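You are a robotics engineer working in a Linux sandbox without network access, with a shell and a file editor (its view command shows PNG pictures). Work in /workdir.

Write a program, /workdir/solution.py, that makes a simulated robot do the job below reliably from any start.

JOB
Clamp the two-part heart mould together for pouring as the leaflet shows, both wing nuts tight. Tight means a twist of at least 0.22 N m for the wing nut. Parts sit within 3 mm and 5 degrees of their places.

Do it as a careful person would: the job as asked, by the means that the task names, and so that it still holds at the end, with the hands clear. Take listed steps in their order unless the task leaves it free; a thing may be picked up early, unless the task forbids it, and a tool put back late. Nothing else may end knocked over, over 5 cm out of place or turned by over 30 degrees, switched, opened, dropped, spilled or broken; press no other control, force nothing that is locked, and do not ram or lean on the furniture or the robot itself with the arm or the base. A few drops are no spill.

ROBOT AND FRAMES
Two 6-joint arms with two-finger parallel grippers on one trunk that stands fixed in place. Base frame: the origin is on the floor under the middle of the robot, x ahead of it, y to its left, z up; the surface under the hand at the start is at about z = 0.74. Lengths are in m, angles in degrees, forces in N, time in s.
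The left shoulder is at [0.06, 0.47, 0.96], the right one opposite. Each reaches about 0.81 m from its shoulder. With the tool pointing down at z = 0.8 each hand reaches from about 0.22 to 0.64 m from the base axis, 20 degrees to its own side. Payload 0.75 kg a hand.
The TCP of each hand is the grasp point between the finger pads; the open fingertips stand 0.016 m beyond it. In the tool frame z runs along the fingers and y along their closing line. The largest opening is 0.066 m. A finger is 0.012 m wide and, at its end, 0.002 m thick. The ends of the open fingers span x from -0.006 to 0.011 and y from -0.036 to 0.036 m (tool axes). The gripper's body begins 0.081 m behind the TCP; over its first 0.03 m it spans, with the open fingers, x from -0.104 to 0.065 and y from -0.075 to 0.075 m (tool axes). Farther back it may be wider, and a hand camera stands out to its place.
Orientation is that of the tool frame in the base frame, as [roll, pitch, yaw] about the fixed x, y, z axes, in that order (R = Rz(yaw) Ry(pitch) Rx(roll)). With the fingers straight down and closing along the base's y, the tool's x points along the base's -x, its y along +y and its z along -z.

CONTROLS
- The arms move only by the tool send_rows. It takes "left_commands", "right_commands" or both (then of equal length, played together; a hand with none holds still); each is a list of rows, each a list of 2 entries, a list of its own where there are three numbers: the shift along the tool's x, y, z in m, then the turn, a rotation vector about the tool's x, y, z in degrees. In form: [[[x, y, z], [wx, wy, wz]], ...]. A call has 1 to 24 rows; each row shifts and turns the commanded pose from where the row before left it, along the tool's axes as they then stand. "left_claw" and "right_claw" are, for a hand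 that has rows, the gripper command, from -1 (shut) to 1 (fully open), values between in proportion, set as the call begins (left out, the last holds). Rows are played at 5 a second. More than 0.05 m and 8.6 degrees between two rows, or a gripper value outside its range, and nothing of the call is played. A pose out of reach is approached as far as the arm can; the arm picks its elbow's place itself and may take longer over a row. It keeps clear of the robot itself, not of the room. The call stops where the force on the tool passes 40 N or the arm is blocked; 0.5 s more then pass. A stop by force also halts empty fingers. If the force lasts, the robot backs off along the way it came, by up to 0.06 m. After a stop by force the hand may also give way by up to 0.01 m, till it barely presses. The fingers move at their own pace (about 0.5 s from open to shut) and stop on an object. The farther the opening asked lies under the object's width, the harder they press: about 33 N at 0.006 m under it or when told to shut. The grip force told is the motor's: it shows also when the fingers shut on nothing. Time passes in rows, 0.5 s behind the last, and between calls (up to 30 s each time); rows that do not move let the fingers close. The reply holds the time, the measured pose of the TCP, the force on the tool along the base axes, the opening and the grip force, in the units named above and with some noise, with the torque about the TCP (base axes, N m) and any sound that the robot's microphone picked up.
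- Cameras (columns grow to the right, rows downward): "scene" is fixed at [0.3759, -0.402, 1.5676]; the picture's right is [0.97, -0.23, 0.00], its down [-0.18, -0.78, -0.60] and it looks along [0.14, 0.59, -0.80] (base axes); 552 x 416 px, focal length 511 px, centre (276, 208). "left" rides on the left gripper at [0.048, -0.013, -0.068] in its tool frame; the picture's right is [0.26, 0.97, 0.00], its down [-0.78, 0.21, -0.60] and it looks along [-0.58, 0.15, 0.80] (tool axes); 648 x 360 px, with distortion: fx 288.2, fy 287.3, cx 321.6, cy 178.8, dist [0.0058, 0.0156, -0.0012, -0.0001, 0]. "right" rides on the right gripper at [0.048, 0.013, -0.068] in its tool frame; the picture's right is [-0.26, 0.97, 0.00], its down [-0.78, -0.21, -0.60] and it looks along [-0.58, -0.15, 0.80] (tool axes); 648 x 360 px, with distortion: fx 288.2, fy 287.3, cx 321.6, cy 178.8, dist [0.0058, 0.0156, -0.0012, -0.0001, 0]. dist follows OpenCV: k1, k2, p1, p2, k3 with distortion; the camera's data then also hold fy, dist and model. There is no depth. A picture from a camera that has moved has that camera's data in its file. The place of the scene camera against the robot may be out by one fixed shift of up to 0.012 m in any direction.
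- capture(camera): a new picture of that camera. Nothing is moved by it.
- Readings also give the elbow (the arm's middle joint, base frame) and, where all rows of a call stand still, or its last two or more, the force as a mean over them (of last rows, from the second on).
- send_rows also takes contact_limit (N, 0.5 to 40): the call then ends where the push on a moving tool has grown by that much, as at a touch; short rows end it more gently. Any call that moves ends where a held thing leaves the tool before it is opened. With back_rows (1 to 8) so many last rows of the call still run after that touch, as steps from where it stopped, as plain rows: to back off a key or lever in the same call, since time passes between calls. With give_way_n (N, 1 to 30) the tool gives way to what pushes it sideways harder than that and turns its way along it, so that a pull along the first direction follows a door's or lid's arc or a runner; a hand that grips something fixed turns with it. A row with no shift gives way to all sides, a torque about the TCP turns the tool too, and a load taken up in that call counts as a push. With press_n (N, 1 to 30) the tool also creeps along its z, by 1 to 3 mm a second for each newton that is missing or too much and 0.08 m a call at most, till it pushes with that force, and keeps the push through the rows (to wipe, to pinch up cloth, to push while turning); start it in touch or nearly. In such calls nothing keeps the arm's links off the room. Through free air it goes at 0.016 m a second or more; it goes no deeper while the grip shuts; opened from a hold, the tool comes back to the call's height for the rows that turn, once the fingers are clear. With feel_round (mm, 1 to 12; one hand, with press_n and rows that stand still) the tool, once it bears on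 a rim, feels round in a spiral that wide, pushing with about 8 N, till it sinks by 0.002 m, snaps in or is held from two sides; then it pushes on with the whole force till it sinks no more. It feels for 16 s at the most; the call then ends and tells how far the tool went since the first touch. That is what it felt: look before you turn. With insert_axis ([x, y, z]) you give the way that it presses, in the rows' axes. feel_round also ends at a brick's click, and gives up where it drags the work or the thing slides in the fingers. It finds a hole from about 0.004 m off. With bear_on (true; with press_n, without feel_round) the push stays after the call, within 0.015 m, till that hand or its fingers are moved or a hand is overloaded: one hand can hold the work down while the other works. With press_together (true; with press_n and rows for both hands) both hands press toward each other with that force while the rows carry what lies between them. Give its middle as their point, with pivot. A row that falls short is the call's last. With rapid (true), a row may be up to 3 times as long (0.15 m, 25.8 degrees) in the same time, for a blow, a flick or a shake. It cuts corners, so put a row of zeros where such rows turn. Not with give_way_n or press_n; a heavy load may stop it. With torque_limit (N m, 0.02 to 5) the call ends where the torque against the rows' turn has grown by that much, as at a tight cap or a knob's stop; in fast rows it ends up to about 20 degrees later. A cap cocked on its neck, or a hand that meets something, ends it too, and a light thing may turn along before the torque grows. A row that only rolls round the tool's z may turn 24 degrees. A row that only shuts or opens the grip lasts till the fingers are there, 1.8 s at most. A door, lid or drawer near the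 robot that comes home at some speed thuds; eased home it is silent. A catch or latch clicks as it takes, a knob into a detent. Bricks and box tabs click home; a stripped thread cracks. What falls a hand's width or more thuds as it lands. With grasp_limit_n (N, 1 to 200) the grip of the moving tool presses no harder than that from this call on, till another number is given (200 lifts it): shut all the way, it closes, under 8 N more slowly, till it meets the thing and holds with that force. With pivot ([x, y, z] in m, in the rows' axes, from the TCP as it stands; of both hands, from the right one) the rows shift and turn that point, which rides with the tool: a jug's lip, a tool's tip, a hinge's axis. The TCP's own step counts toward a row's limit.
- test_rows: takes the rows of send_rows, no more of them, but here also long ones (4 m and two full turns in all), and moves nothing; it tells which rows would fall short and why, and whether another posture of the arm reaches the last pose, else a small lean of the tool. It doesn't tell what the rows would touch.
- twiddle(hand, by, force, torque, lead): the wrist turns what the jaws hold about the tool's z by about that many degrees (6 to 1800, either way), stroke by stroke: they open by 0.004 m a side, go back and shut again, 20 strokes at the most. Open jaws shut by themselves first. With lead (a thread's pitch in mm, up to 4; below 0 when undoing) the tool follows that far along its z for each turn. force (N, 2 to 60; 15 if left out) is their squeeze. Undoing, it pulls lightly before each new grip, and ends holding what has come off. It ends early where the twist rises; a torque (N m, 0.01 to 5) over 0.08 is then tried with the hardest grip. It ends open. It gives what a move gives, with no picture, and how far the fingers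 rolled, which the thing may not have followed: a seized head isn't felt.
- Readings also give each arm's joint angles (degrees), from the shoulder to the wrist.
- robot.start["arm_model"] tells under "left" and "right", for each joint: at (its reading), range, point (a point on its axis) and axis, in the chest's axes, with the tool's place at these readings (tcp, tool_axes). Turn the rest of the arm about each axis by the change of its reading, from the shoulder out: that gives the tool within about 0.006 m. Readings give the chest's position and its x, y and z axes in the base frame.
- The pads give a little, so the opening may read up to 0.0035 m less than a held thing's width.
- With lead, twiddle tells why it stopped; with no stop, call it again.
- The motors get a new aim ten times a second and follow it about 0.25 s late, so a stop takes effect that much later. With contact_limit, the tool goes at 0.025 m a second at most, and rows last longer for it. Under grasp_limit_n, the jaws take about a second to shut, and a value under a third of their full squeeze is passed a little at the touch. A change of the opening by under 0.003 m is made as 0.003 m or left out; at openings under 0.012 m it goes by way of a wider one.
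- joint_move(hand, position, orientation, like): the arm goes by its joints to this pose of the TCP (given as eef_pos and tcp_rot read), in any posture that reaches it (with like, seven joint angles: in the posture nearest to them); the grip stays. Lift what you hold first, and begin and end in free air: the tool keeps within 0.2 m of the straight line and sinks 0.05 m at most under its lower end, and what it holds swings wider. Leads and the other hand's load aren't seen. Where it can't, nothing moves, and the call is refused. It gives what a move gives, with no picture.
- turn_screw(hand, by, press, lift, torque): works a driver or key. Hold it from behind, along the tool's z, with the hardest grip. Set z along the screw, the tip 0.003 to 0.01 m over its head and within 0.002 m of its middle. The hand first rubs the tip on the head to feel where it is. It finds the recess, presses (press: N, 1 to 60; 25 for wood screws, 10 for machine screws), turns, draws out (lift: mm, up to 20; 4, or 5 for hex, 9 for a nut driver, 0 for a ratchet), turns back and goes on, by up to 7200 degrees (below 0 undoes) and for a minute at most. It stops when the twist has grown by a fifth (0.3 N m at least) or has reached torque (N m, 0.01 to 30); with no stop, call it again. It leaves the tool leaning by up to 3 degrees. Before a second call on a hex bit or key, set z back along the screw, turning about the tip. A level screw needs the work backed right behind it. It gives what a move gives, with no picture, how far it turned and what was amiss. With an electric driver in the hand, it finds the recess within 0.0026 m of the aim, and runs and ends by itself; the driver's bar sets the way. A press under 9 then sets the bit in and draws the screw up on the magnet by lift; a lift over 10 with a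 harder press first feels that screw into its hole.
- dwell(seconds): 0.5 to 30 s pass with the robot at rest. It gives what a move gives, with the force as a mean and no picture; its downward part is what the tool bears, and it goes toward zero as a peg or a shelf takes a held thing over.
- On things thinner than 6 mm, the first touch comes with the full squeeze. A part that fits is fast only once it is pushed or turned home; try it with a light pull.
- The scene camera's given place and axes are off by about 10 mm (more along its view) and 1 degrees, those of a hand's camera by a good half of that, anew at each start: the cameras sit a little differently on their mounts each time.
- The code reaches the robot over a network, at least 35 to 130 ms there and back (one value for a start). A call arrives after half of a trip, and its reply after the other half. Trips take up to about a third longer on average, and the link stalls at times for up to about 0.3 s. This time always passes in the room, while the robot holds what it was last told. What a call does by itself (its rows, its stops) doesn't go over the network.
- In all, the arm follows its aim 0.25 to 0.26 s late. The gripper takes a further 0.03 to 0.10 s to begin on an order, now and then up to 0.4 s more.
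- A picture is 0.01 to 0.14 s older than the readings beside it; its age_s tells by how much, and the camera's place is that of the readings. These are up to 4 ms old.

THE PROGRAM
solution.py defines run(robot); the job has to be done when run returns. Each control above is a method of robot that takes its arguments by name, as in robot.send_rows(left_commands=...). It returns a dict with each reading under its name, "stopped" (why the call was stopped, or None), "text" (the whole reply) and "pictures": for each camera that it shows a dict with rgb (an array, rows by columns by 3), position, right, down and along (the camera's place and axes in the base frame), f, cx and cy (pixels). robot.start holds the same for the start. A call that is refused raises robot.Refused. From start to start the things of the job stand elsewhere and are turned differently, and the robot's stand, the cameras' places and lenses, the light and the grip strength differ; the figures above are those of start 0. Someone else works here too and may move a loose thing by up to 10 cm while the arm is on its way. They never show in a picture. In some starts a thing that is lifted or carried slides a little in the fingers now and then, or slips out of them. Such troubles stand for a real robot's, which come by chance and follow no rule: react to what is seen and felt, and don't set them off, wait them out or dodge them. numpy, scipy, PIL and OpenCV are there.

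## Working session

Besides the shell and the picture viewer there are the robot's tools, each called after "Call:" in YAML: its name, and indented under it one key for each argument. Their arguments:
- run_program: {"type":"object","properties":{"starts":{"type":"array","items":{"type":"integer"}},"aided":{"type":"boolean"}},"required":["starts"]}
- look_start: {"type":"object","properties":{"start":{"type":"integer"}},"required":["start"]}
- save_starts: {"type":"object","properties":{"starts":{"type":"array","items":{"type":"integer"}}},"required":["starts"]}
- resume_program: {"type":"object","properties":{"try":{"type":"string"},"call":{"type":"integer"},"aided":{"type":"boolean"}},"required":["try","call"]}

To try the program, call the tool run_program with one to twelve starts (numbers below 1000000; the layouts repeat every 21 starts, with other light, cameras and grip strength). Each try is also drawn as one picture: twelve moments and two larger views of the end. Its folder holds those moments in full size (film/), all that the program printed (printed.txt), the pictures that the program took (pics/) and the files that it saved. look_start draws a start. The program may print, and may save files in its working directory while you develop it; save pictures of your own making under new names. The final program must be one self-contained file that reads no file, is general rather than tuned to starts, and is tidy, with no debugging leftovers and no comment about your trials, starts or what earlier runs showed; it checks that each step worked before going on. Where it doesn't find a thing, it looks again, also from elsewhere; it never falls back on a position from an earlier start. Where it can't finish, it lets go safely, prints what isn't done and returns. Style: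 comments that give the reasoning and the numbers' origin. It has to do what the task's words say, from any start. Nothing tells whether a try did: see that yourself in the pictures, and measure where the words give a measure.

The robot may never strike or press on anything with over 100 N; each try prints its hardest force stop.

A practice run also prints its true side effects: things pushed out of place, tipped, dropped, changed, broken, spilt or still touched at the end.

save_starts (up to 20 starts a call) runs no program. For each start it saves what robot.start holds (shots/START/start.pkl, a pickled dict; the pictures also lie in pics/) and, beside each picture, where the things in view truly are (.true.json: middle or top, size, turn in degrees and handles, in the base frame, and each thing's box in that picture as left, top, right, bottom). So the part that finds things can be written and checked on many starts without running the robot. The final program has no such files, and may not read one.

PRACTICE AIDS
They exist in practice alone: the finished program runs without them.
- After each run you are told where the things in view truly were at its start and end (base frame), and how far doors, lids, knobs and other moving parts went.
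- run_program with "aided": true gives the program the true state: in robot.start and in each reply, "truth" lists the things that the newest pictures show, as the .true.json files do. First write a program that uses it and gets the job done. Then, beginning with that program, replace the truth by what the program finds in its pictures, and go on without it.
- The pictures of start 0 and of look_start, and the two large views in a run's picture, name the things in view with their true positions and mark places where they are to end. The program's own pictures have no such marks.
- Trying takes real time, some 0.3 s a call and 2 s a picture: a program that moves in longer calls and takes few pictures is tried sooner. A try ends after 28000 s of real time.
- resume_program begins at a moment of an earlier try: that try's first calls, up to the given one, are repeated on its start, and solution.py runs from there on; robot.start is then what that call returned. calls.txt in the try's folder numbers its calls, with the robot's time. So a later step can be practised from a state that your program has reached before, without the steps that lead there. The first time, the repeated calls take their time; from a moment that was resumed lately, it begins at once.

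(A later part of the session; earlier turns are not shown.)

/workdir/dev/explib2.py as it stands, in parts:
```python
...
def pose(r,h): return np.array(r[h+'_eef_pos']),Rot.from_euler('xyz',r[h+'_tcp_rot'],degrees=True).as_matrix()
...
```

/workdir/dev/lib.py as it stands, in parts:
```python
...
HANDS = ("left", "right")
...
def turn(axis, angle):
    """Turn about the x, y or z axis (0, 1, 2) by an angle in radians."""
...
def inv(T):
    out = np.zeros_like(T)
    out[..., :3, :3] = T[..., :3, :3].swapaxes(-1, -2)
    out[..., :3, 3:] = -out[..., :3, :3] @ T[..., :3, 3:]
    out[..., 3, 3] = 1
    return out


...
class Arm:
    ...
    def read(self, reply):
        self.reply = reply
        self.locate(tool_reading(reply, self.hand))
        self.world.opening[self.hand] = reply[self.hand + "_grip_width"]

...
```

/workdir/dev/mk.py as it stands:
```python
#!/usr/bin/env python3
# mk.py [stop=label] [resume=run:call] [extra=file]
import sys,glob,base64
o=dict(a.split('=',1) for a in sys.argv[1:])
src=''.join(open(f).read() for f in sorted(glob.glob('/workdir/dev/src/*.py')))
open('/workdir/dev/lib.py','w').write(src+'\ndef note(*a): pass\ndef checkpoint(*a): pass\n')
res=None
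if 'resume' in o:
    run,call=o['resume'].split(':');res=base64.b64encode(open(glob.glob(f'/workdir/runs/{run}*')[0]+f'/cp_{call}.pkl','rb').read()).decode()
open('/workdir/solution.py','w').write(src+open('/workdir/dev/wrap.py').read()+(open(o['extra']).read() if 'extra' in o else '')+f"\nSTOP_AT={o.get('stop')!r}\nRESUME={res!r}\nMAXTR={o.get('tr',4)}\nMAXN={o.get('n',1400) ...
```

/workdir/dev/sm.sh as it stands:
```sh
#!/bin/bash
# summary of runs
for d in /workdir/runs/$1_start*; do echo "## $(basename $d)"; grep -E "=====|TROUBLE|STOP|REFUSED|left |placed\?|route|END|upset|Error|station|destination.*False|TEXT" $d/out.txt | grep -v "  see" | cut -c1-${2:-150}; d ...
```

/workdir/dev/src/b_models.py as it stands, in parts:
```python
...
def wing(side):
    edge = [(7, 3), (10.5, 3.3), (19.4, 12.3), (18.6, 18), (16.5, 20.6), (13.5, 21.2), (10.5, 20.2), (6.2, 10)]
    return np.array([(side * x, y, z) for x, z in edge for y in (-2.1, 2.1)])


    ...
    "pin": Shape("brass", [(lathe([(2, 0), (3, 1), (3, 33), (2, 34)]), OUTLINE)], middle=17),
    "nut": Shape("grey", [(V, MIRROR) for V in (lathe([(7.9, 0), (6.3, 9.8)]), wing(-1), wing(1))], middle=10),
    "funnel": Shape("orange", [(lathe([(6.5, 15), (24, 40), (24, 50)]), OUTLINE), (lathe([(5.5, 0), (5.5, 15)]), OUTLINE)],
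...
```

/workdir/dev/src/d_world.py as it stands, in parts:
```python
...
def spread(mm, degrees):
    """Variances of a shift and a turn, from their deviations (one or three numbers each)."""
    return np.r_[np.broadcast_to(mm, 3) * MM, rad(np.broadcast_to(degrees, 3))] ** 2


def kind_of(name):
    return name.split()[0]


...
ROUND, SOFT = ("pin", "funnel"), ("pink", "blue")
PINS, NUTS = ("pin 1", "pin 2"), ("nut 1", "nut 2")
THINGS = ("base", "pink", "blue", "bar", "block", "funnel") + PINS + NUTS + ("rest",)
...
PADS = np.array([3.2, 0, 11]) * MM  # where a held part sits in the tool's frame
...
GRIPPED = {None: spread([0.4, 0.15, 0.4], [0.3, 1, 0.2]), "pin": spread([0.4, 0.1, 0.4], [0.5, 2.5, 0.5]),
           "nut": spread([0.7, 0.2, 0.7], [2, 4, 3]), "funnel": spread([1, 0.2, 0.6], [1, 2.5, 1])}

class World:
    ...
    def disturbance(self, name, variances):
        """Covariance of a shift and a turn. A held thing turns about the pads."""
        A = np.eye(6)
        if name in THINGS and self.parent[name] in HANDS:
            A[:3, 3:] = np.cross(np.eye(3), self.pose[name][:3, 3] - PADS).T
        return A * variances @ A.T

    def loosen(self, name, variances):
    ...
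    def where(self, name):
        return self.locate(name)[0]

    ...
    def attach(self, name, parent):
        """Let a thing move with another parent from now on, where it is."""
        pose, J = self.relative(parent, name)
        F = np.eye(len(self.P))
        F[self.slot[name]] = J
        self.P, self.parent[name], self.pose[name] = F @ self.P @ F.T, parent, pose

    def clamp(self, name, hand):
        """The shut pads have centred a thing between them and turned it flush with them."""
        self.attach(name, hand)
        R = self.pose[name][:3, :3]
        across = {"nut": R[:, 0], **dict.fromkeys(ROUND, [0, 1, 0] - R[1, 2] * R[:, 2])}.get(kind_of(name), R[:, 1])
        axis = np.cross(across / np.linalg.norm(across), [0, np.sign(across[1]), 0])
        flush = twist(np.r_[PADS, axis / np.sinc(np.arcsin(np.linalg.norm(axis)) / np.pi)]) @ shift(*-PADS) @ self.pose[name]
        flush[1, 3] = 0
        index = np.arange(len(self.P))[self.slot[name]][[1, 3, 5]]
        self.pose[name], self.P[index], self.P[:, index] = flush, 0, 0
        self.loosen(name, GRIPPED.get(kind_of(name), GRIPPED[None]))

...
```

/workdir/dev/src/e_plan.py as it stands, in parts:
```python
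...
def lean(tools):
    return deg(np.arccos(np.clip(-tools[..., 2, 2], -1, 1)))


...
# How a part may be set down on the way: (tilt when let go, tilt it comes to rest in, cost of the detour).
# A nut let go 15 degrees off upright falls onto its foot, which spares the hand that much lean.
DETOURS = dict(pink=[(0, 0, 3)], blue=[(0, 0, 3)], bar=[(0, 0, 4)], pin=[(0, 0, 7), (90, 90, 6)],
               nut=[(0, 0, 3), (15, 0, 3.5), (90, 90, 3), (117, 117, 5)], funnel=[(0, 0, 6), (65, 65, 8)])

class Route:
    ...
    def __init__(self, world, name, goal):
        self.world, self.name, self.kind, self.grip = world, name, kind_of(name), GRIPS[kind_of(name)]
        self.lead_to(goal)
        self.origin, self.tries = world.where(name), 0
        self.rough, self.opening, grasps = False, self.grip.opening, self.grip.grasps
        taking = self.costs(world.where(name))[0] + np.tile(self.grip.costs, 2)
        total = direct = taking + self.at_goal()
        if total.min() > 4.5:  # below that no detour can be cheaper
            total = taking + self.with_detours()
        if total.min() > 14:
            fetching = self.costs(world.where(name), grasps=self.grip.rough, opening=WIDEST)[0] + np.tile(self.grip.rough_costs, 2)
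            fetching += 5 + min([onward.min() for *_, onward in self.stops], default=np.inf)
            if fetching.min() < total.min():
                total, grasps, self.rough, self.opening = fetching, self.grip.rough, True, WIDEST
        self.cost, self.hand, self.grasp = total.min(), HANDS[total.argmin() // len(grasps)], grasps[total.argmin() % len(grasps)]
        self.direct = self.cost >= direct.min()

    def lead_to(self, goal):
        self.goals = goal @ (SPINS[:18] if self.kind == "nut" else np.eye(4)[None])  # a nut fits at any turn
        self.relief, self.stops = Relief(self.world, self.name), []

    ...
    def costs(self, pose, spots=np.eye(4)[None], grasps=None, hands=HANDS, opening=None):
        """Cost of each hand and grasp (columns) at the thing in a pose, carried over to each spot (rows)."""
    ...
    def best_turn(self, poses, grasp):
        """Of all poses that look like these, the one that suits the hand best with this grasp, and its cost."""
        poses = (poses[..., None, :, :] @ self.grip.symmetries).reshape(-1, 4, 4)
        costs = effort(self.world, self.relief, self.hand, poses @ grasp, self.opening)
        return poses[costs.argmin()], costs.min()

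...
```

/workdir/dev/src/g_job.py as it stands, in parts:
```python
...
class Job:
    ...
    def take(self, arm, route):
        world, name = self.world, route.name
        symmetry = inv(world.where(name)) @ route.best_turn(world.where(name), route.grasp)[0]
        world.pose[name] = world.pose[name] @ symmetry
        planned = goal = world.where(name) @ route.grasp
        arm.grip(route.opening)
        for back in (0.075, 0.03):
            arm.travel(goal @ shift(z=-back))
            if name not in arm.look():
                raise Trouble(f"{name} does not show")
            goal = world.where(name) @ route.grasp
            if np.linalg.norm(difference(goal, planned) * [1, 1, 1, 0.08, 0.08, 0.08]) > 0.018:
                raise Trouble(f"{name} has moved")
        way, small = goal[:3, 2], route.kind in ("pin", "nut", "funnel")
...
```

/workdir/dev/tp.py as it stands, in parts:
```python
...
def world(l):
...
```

View /workdir/view/a.png

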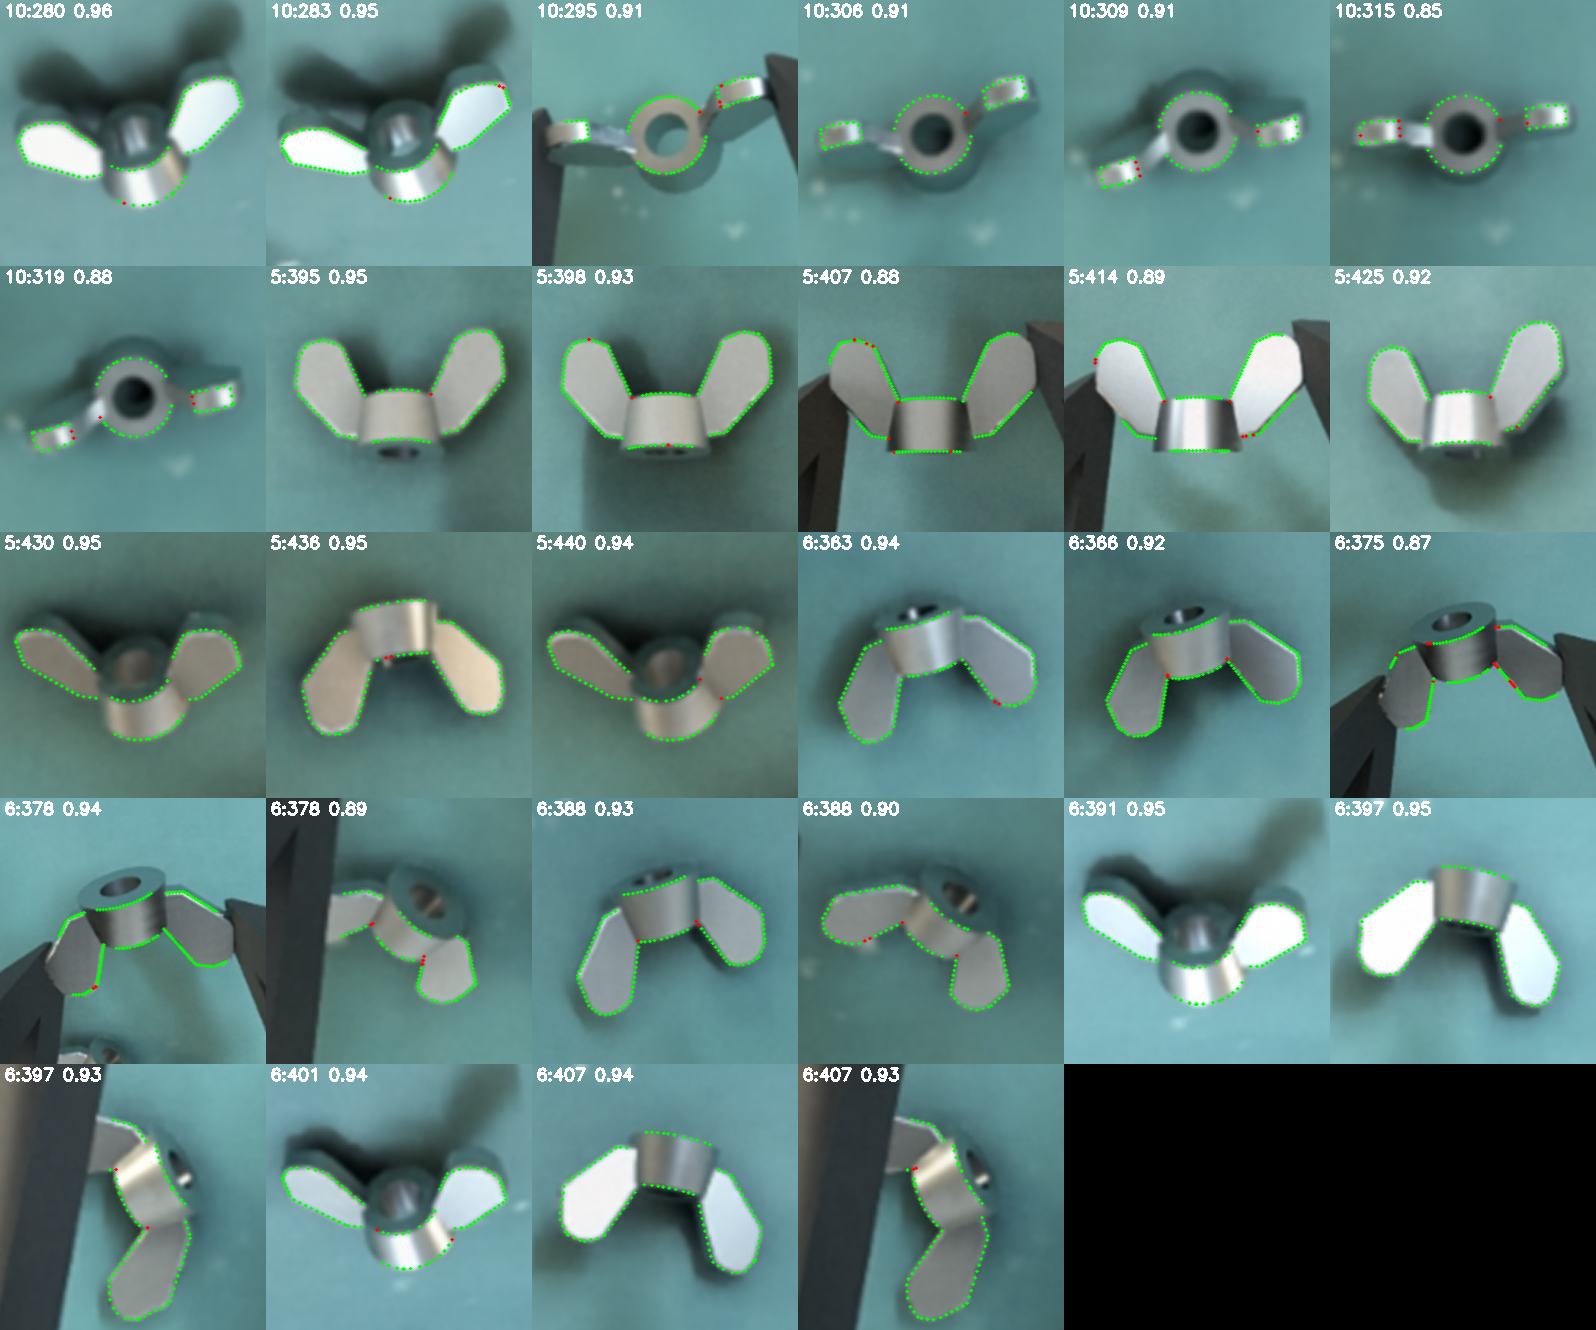

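```bash
cd /workdir/dev
python3 - <<'E'
def sub(p,a,b,n=1):
    s=open(p).read();assert a in s,(p,a);open(p,'w').write(s.replace(a,b,n))
p='src/b_models.py'
sub(p,"[(7, 3), (10.5, 3.3), (19.4, 12.3), (18.6, 18), (16.5, 20.6), (13.5, 21.2), (10.5, 20.2), (6.2, 10)]","[(6.7, 2.6), (11.1, 3.3), (19.2, 11.9), (18.8, 18), (16.9, 20.6), (13.9, 21.2), (10.5, 19.8), (5.9, 9.8)]")
sub(p,"(-2.1, 2.1)","(-1.7, 1.7)")
sub(p,"[(7.9, 0), (6.3, 9.8)]","[(8.3, 0), (6.85, 9.25)]")
p='src/d_world.py'
sub(p,'''        """Covariance of a shift and a turn. A held thing turns about the pads."""
        A = np.eye(6)
        if name in THINGS and self.parent[name] in HANDS:
            A[:3, 3:] = np.cross(np.eye(3), self.pose[name][:3, 3] - PADS).T
        return A * variances @ A.T
''','''        """Covariance of a shift and a turn. A held thing turns about the pads, and a lying nut rolls as it turns."""
        A, variances = np.eye(6), variances * np.ones(6)
        if name in THINGS and self.parent[name] in HANDS:
            A[:3, 3:] = np.cross(np.eye(3), self.pose[name][:3, 3] - PADS).T
        roll = np.r_[0, 0, 0, self.pose[name][:2, 2], 0] * (name in NUTS and self.parent[name] is None)
        return A * variances @ A.T + 4 * variances[5] * np.outer(roll, roll)
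''')
sub(p,'''        """The shut pads have centred a thing between them and turned it flush with them."""
        self.attach(name, hand)
        R = self.pose[name][:3, :3]
        across = {"nut": R[:, 0], **dict.fromkeys(ROUND, [0, 1, 0] - R[1, 2] * R[:, 2])}.get(kind_of(name), R[:, 1])
''','''        """The shut pads have centred a thing between them and turned it flush with them. A nut's wing tips stick as they are."""
        self.attach(name, hand)
        R = self.pose[name][:3, :3]
        across = {"nut": np.eye(3)[1], **dict.fromkeys(ROUND, [0, 1, 0] - R[1, 2] * R[:, 2])}.get(kind_of(name), R[:, 1])
''')
sub(p,'''"nut": spread([0.7, 0.2, 0.7], [2, 4, 3])''','''"nut": spread([0.8, 0.6, 0.8], [4, 5, 4])''')
p='src/e_plan.py'
sub(p,"nut=[(0, 0, 3), (15, 0, 3.5), (90, 90, 3), (117, 117, 5)]","nut=[(0, 0, 3), (18, 0, 3.3), (33, 0, 4.5), (90, 90, 4), (117, 117, 6)]")
sub(p,"# A nut let go 15 degrees off upright falls onto its foot, which spares the hand that much lean.","# A nut let go up to some 45 degrees off upright falls onto its foot, which spares the hand that much lean.")
sub(p,"self.costs(world.where(name))[0]","self.costs(self.pose())[0]")
sub(p,"self.costs(world.where(name), grasps","self.costs(self.pose(), grasps")
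sub(p,'''    def lead_to(self, goal):
''','''    def pose(self):
        """The pose that grasps refer to. A lying nut that has rolled onto one wing is taken as if it lay level."""
        T = self.world.where(self.name)
        if self.kind == "nut" and abs(T[2, 2]) < 0.8:
            return T @ turn(2, -np.arctan(T[2, 0] / T[2, 1]))
        return T

    def lead_to(self, goal):
''')
p='src/g_job.py'
sub(p,'''        symmetry = inv(world.where(name)) @ route.best_turn(world.where(name), route.grasp)[0]
        world.pose[name] = world.pose[name] @ symmetry
        planned = goal = world.where(name) @ route.grasp
''','''        world.pose[name] = world.pose[name] @ inv(route.pose()) @ route.best_turn(route.pose(), route.grasp)[0]
        planned = goal = route.pose() @ route.grasp
''')
sub(p,"            goal = world.where(name) @ route.grasp\n","            goal = route.pose() @ route.grasp\n")
E
./mk.py; cd ../runs; for s in 5 9 6; do echo "## $s"; grep "see" 032_start$s/out.txt | head -$([ $s = 5 ] && echo 14 || echo 11) | cut -c1-170; done; sed -n '/===== pin 1/,$p' 032_start9/out.txt | grep -v travel | head -20 | cut -c1-200
```

```text
## 5
   4   see r base:0.89/145 bar:0.73/114 funnel:0.69/86 nut 1:0.65/40
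   7   see r base!:0.43/55 bar:0.85/187 nut 1:0.66/48 block:0.93/182 nut 2:0.78/59
  10   see r base:0.98/36 block:0.99/170 funnel!:0.01/90 pin 1:0.94/19 pin 2:0.93/19 nut 1:0.66/52 nut 2:0.66/45
  14   see l base:0.75/165 bar:0.89/139 block:0.98/49 funnel!:0.00/55 nut 1!:0.43/13 pink:0.97/173
  17   see l base:0.74/47 pink:0.58/111 bar:0.75/196 block:0.97/126 pin 1:0.90/17 pin 2!:0.86/16 nut 1:0.70/36
  20   see l base:0.94/26 pink:0.58/189 bar:0.89/70 block:0.84/19
  24   see r bar:0.71/163 block:0.89/195 pin 1:0.82/35 pin 2:0.80/35 nut 1:0.69/97 nut 2!:0.00/16
  28   see l base!:0.98/9 block:0.99/110 funnel:0.80/201 pin 1:0.86/32 pin 2:0.91/30 nut 1:0.70/38
  32   see r base:0.93/65 bar!:0.39/12 block:0.96/35 funnel:0.87/114
  35   see r block:0.98/151 pin 2:0.84/35 nut 2:0.71/89
  38   see r block:1.00/70 nut 2:0.65/84
  41   see r funnel:0.94/184
  45   see l base:0.92/39 bar:0.80/220 block:0.98/42
  49   see r base:0.87/118 pink:0.96/187 bar:0.91/48 nut 1!:0.00/26
## 9
   4   see r base:0.87/195 block:0.91/107 nut 1:0.88/39 nut 2:0.78/38
   7   see r base:0.87/64 block:0.92/172 pin 1!:0.00/20 pin 2:0.92/21 nut 1:0.74/55 bar:0.82/187 funnel:0.76/145
  10   see r base:0.87/158 bar!:0.48/24 block:0.89/142 funnel:0.68/120 pin 1!:0.00/19 pin 2:0.92/19
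  14   see l base:0.77/140 bar:0.83/189 block:0.96/39 nut 1:0.66/39 nut 2:0.74/56
  17   see l bar:0.90/220 block:0.90/148 funnel:0.94/41 pin 1!:0.00/17 pin 2:0.85/17 nut 1:0.57/52 nut 2:0.78/71 pink:1.00/156
  20   see l base:0.50/53 pink:0.97/148 bar:0.85/165 nut 2:0.81/66
  24   see r base:0.94/33 bar:0.66/123 block:0.92/186 pin 1!:0.43/35 pin 2:0.85/33 nut 1:0.59/87
  28   see l base:0.84/138 bar:0.94/46 block:0.99/146 funnel:0.81/19 pin 1!:0.00/30 pin 2:0.89/27 nut 1:0.78/93
  32   see r base:0.80/146 block:0.78/76 nut 1:0.71/78
  35   see r block:0.90/61 funnel:0.80/140 pin 1!:0.00/32
  38   see r base:0.87/29 funnel:0.92/112
## 6
   4   see r base:0.91/195 bar:0.70/117 nut 1:0.66/36
   7   see r bar:0.77/184 nut 1:0.74/66 block:0.95/177 nut 2:0.75/73
  10   see r base:0.86/141 bar:0.86/55 block:0.98/167 pin 1:0.97/19 pin 2:0.96/19 nut 1:0.88/53 nut 2:0.63/59
  14   see l base:0.68/141 bar:0.60/129 pink:0.97/130
  17   see l base!:0.86/14 pink:0.98/79 bar:0.70/201 block:0.80/137 pin 1!:0.79/16 pin 2!:0.66/16 blue:0.88/188
  20   see l base:0.56/42 pink:0.98/142 blue:0.95/170 bar:0.53/65 block!:0.52/20
  24   see r base:0.85/35 blue!:0.00/18 bar:0.80/200 block:0.98/137 pin 1:0.81/34 pin 2:0.82/34
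  28   see l bar!:0.62/20 block:0.95/126 pin 1:0.85/28 pin 2:0.91/30 nut 1:0.67/79 nut 2:0.49/54
  32   see r base:0.94/76 block:0.90/52
  35   see r block:0.72/169 pin 1:0.92/30 pin 2:0.91/31 nut 1:0.69/82 nut 2:0.66/62 funnel:0.93/184
  39   see l base:0.85/138[-4.   1.1  0.2 -0.5  0.2] blue!:0.33/78
 127 ===== pin 1 t=133.8 real=185
 127 route pin 1 right 1.1 False [ 6.  0. 38.] 15.0
 131   upset pin 1
 131   see r pink!:0.18/16 pin 1:0.48/46[ -4.9 -51.7  -0.1   0.    2.9]
 134   see r pin 1!:0.33/45
 134 TROUBLE pin 1 does not show
 140   see r pin 1!:0.43/35
 143   see r pink!:0.00/26 pin 1!:0.42/42
 146   upset pin 1
 146   see r pink!:0.17/45 pin 1:0.45/44[ -7.7 -53.7  -0.1   0.    8.1]
 146 route pin 1 right 0.9 False [ 6.  0. 38.] 15.0
 150   see r pink!:0.37/52 pin 1!:0.43/40
 150 TROUBLE pin 1 does not show
 156   see r pin 1!:0.02/34
 159   upset pin 1
 159   see r pink!:0.00/28 pin 1:0.61/42[ -5.7 -51.5  -2.4   0.    4.7]
 159 route pin 1 right 1.5 False [ 7.  0. 38.] 20.0
 163   see r pink!:0.10/11 pin 1!:0.44/37
 163 TROUBLE pin 1 does not show
 169   see r pin 1!:0.50/25
```

```bash
cd /workdir; ls dev dev/src; wc -l dev/src/*.py
```

```text
dev:
G.pkl
ba.pkl
ba.py
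ba2.py
ba_show.py
build.sh
cal.py
col.pkl
data.py
dl.py
e_a.py
e_a1.py
e_a2.py
e_a3.py
e_a4.py
e_a5.py
e_a6.py
e_a7.py
e_a8.py
e_a9.py
e_b.py
e_n.py
e_ramp.py
e_rep.py
e_rep2.py
e_set.py
err1.py
err2.py
err3.py
explib.py
explib2.py
fing.pkl
fing.py
fing2.py
fr1.py
fr2.py
fr3.py
fr4.py
fr5.py
fr6.py
fr7.py
fr8.py
fr9.py
kin.py
last.py
layouts.json
layouts2.json
lg.py
lib.py
mk.py
mkcal.py
mo.py
montage.py
mot.py
nd.py
nutv.py
nutv2.py
o.sh
out.txt
p1.txt
p2.txt
plot.py
rec.py
rp.py
shapes.py
sm.sh
src
t1.py
tc.py
tf.py
tp.py
tp2.py
tv.py
tz.py
vis0.py
wrap.py

dev/src:
a_geom.py
b_models.py
c_vision.py
d_world.py
e_plan.py
f_arm.py
g_job.py
  128 dev/src/a_geom.py
  116 dev/src/b_models.py
  228 dev/src/c_vision.py
  338 dev/src/d_world.py
  249 dev/src/e_plan.py
  235 dev/src/f_arm.py
  392 dev/src/g_job.py
 1686 total
```

```bash
cd /workdir/dev; cat src/a_geom.py src/b_models.py
```

```text
import copy
import itertools

import cv2
import numpy as np
from scipy.spatial import ConvexHull
from scipy.spatial.transform import Rotation

rad, deg = np.radians, np.degrees
MM = 0.001
TABLE = 0.74
HANDS = ("left", "right")


def grid(*axes):
    return np.array(list(itertools.product(*axes)), float)


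# ---------------------------------------------------------------- frames
# A pose is a 4 x 4 matrix. Most helpers also take stacks of poses.

def turn(axis, angle):
    """Turn about the x, y or z axis (0, 1, 2) by an angle in radians."""
    T = np.tile(np.eye(4), np.shape(angle) + (1, 1))
    i, j = (axis + 1) % 3, (axis + 2) % 3
    T[..., i, i] = T[..., j, j] = np.cos(angle)
    T[..., j, i] = np.sin(angle)
    T[..., i, j] = -np.sin(angle)
    return T


def shift(x=0.0, y=0.0, z=0.0):
    T = np.tile(np.eye(4), np.broadcast(x, y, z).shape + (1, 1))
    T[..., 0, 3], T[..., 1, 3], T[..., 2, 3] = x, y, z
    return T


def frame(position, R):
    T = shift(*position)
    T[:3, :3] = R
    return T


def inv(T):
    out = np.zeros_like(T)
    out[..., :3, :3] = T[..., :3, :3].swapaxes(-1, -2)
    out[..., :3, 3:] = -out[..., :3, :3] @ T[..., :3, 3:]
    out[..., 3, 3] = 1
    return out


def apply(T, points):
    return points @ T[..., :3, :3].swapaxes(-1, -2) + T[..., None, :3, 3]


def twist(v):
    """Pose from a shift and a rotation vector."""
    return frame(v[:3], cv2.Rodrigues(np.array(v[3:], float))[0])


def untwist(T):
    return np.r_[T[:3, 3], Rotation.from_matrix(T[:3, :3]).as_rotvec()]


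def raised(T, dz):
    return shift(z=dz) @ T


def on_table(x, y, yaw):
    return shift(x, y, TABLE) @ turn(2, yaw)


def pointing_down(x, y, z, yaw, pitch=0):
    return shift(x, y, z) @ turn(2, rad(yaw)) @ turn(1, np.pi - rad(pitch))


HALF_TURN = turn(2, np.pi)


# ---------------------------------------------------------------- arm kinematics
# Link lengths as robot.start["arm_model"] gives them: an upper arm of 0.3 m with the elbow 0.06 m
# to its side, a forearm of 0.3 m, and three wrist axes that meet 0.2 m behind the TCP.

UPPER, KNEE, FORE, HAND = np.hypot(0.3, 0.06), np.arctan2(0.06, 0.3), 0.3, 0.1998


def forward(q):
    """Tool pose in the shoulder's frame."""
    elbow = turn(2, q[..., 0]) @ turn(1, q[..., 1] + KNEE) @ shift(z=UPPER)
    wrist = elbow @ turn(1, q[..., 2] - KNEE) @ shift(z=FORE)
    return wrist @ turn(2, q[..., 3]) @ turn(1, q[..., 4]) @ turn(2, q[..., 5]) @ shift(z=HAND)


def inverse(T):
    """Joint angles (elbow up, wrist bent down) and the wrist's distance from the shoulder."""
    W = T[..., :3, 3] - T[..., :3, 2] * HAND
    d = np.linalg.norm(W, axis=-1)
    q0 = np.arctan2(W[..., 1], W[..., 0])
    slope = np.arctan2(np.hypot(W[..., 0], W[..., 1]), W[..., 2])
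    q1 = slope - KNEE - np.arccos(np.clip((UPPER**2 + d * d - FORE**2) / (2 * UPPER * d), -1, 1))
    q2 = slope - q1 + np.arccos(np.clip((FORE**2 + d * d - UPPER**2) / (2 * FORE * d), -1, 1))
    M = turn(1, -q1 - q2) @ turn(2, -q0) @ T
    q3 = np.arctan2(M[..., 1, 2], M[..., 0, 2])
    q5 = np.arctan2(M[..., 2, 1], -M[..., 2, 0])
    return np.stack([q0, q1, q2, q3, np.arccos(np.clip(M[..., 2, 2], -1, 1)), q5], -1), d


def friction_band(q, payload):
    """Middle and half width of the band of (command - reading) in which each joint stands still.

    The middle is the sag of the soft joints under the links' weight, the width is their friction,
    which grows with that load. Masses and gains are fitted to the joints' readings in free motion.
    """
    waist = turn(2, q[0])
    elbow = (waist @ turn(1, q[1] + KNEE))[:3, 2] * UPPER
    fore = waist @ turn(1, q[1] + q[2])
    wrist = elbow + fore[:3, 2] * FORE
    rolled = fore @ turn(2, q[3])
    along = (rolled @ turn(1, q[4]))[:3, 2]
    masses = [(0.8, elbow * 0.65), (0.32, elbow + (wrist - elbow) * 0.35),
              (0.41, elbow + (wrist - elbow) * 0.8), (0.71, wrist + along * 0.1), (payload, wrist + along * 0.22)]
    axes = [(np.zeros(3), waist[:3, 1], 0), (elbow, waist[:3, 1], 1), (wrist, fore[:3, 2], 3), (wrist, rolled[:3, 1], 3)]
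    load = np.zeros(6)
    for j, (point, axis, first) in enumerate(axes, 1):
        load[j] = sum(np.cross(c - point, [0, 0, -9.81 * m]) @ axis for m, c in masses[first:])
    middle = -load * rad([0, 0.145, 0.17, 1.6, 0.8, 0])
    half = rad([0.12, 0.25, 0.2, 0.12, 0.25, 0.12]) + np.abs(load) * rad([0, 0.075, 0.07, 0, 0, 0])
    return middle, half


# ---------------------------------------------------------------- shapes
# Sizes are in mm, measured from close pictures of the parts. A part's origin is the middle of its
# underside, x runs along its length and z up, as it sits in the finished mould.

# An edge ends the part's colour, leads into the dark, or is any contrast. Polished steel is grey only
# on the faces that mirror the room above, so the edges of a MIRROR piece are those of these faces.
OUTLINE, HOLE, SHEEN, MIRROR = range(4)


def ring(r, z, x=0.0):
    a = np.arange(24) * np.pi / 12
    r *= 1.006  # so that the polygon's sides straddle the circle
    return np.c_[x + r * np.cos(a), r * np.sin(a), np.full(24, z)]


def lathe(profile, x=0.0):
    return np.vstack([ring(r, z, x) for r, z in profile])


def rounded(length, width, r, z):
    corners = [np.c_[sx * (length / 2 - r) + r * np.cos(a), sy * (width / 2 - r) + r * np.sin(a), np.full(4, z)]
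               for k, (sx, sy) in enumerate([(1, 1), (-1, 1), (-1, -1), (1, -1)])
               for a in [(k + np.linspace(0, 1, 4)) * np.pi / 2]]
    return np.vstack(corners)


def slab(length, width, r, bottom, top):
    return np.vstack([rounded(length, width, r, bottom), rounded(length, width, r, top)])


def creases(V):
    """The edges of a convex piece, each run both ways: start, end, and the normals of the faces to its left and right."""
    hull, edges = ConvexHull(V), []
    for corners, neighbours, normal in zip(hull.simplices, hull.neighbors, hull.equations[:, :3]):
        for k, other in enumerate(hull.equations[neighbours, :3]):
            a, b, c = V[np.roll(corners, -k - 1)]
            if normal @ other < 0.9999:
                edges.append([a, b, normal, other] if np.cross(b - a, c - a) @ normal > 0 else [b, a, normal, other])
    return np.swapaxes(edges, 0, 1)


class Shape:
    """Convex pieces, each with the kind of edge its outline makes, and further lines that show."""

    def __init__(self, colour, pieces, lines=(), middle=0.0):
        self.colour = colour
        self.pieces = [(V * MM, kind) for V, kind in pieces]
        self.lines = [(V * MM, kind, np.cos(rad(within))) for V, kind, within in lines]
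        self.faces = [np.unique(ConvexHull(V).equations.round(7), axis=0) for V, _ in self.pieces]
        self.creases = {k: creases(V) for k, (V, kind) in enumerate(self.pieces) if kind == MIRROR}
        self.corners = np.vstack([part[0] for part in self.pieces + self.lines])
        self.middle = np.array([0, 0, middle * MM])
        self.radius = np.linalg.norm(self.corners - self.middle, axis=1).max()

    def squeezed(self, width):
        """The same shape, pressed together along y."""
        other, scale = copy.copy(self), [1, width / np.ptp(self.corners[:, 1]), 1]
        other.pieces, other.lines = ([(V * scale, *rest) for V, *rest in parts] for parts in (self.pieces, self.lines))
        return other


def loop(points):
    return np.vstack([points, points[:1]])


def hole(r, z, x=0.0, within=75):
    """The rim of a hole, which shows from within so many degrees of straight above."""
    return loop(ring(r, z, x))[::-1], HOLE, within


def wing(side):
    edge = [(6.7, 2.6), (11.1, 3.3), (19.2, 11.9), (18.8, 18), (16.9, 20.6), (13.9, 21.2), (10.5, 19.8), (5.9, 9.8)]
    return np.array([(side * x, y, z) for x, z in edge for y in (-1.7, 1.7)])


STUD, STUD_TOP, PIN_HOLE = 78, 69, 31  # studs and pin holes lie this far either side of the middle
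FENCE = [grid(s * np.array(xs), ys, [12, 17]) for s in (-1, 1)
         for xs, ys in [([60, 63], [-32, 32]), ([30, 60], [29, 32]), ([30, 60], [-29, -32])]]
SHAPES = {
    # The plate's sides mirror the table, so only its top face is an outline.
    "base": Shape("grey", [(V, None) for V in [slab(194, 90, 0.3, 0, 12)] + FENCE]
                  + [(lathe([(3.8, 12), (3.8, STUD_TOP - 1), (2.9, STUD_TOP)], s * STUD), SHEEN) for s in (-1, 1)],
                  [(loop(rounded(194, 90, 0.3, 12)), OUTLINE, 90)], middle=12),
    # The pin holes begin on the floor of the hearts, 6 mm under the top.
    "pink": Shape("pink", [(slab(118, 56, 3.5, 0, 20), OUTLINE)], [hole(3.14, 14, s * PIN_HOLE, 45) for s in (-1, 1)], 10),
    "blue": Shape("blue", [(slab(118, 56, 3.4, 0, 18), OUTLINE)],
                  [hole(3.64, 18, s * PIN_HOLE) for s in (-1, 1)] + [hole(6.27, 18)], 9),
    "bar": Shape("brown", [(slab(188, 44, 6.5, 0, 8), OUTLINE)], [hole(4.63, 8, s * STUD) for s in (-1, 1)] + [hole(7.08, 8)], 4),
    "block": Shape("tan", [(slab(150, 50, 4.4, 0, 20), OUTLINE)], [hole(6.6, 20, 50)], 10),
    "rest": Shape(None, [(slab(130, 60, 1, 0, 12), None)], middle=6),
    "pin": Shape("brass", [(lathe([(2, 0), (3, 1), (3, 33), (2, 34)]), OUTLINE)], middle=17),
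    "nut": Shape("grey", [(V, MIRROR) for V in (lathe([(8.3, 0), (6.85, 9.25)]), wing(-1), wing(1))], middle=10),
    "funnel": Shape("orange", [(lathe([(6.5, 15), (24, 40), (24, 50)]), OUTLINE), (lathe([(5.5, 0), (5.5, 15)]), OUTLINE)],
                    [hole(21.8, 50), hole(3.8, 12.5, within=24)], 30),
}


def finger(points, side, opening):
    """Points of one finger, given from its pad outward, in the tool's frame (mm)."""
    return np.array(points, float) * [1, side, 1] + [0, side * opening / 2 / MM, 0]


# Measured from the hand cameras' pictures: the wedge of a finger, and the shelf it stands on.
FINGER_TIP = [(8.2, 0, 16.5), (-1.8, 0, 16.5), (8.2, 2, 16.5), (-1.8, 2, 16.5)]
FINGER_ROOT = [(-22, 5.5, -39.5), (-22, 20, -39.5), (16.3, 19.7, -24.5), (19, 4, -30), (-26, 6, -50), (20, 6, -50), (20, 28, -45)]
FINGER_SHELF = [(19, 6, -33), (19, 150, -33), (-10, 6, -45), (-10, 150, -45), (25, 6, -52), (25, 150, -52)]


def finger_edges(opening):
    """The three straight edges of each finger that stand out in the hand's own picture."""
    front, back, outer = np.array(FINGER_TIP[:3])
    edges = [(front, back), (back, np.array(FINGER_ROOT[0])), (np.array(FINGER_ROOT[2]), outer)]
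    ends = [(a + 0.12 * (b - a), a + 0.88 * (b - a)) for a, b in edges]
    return Shape("dark", [], [(finger(e, side, opening)[::side], OUTLINE, 180) for e in ends for side in (-1, 1)])
```

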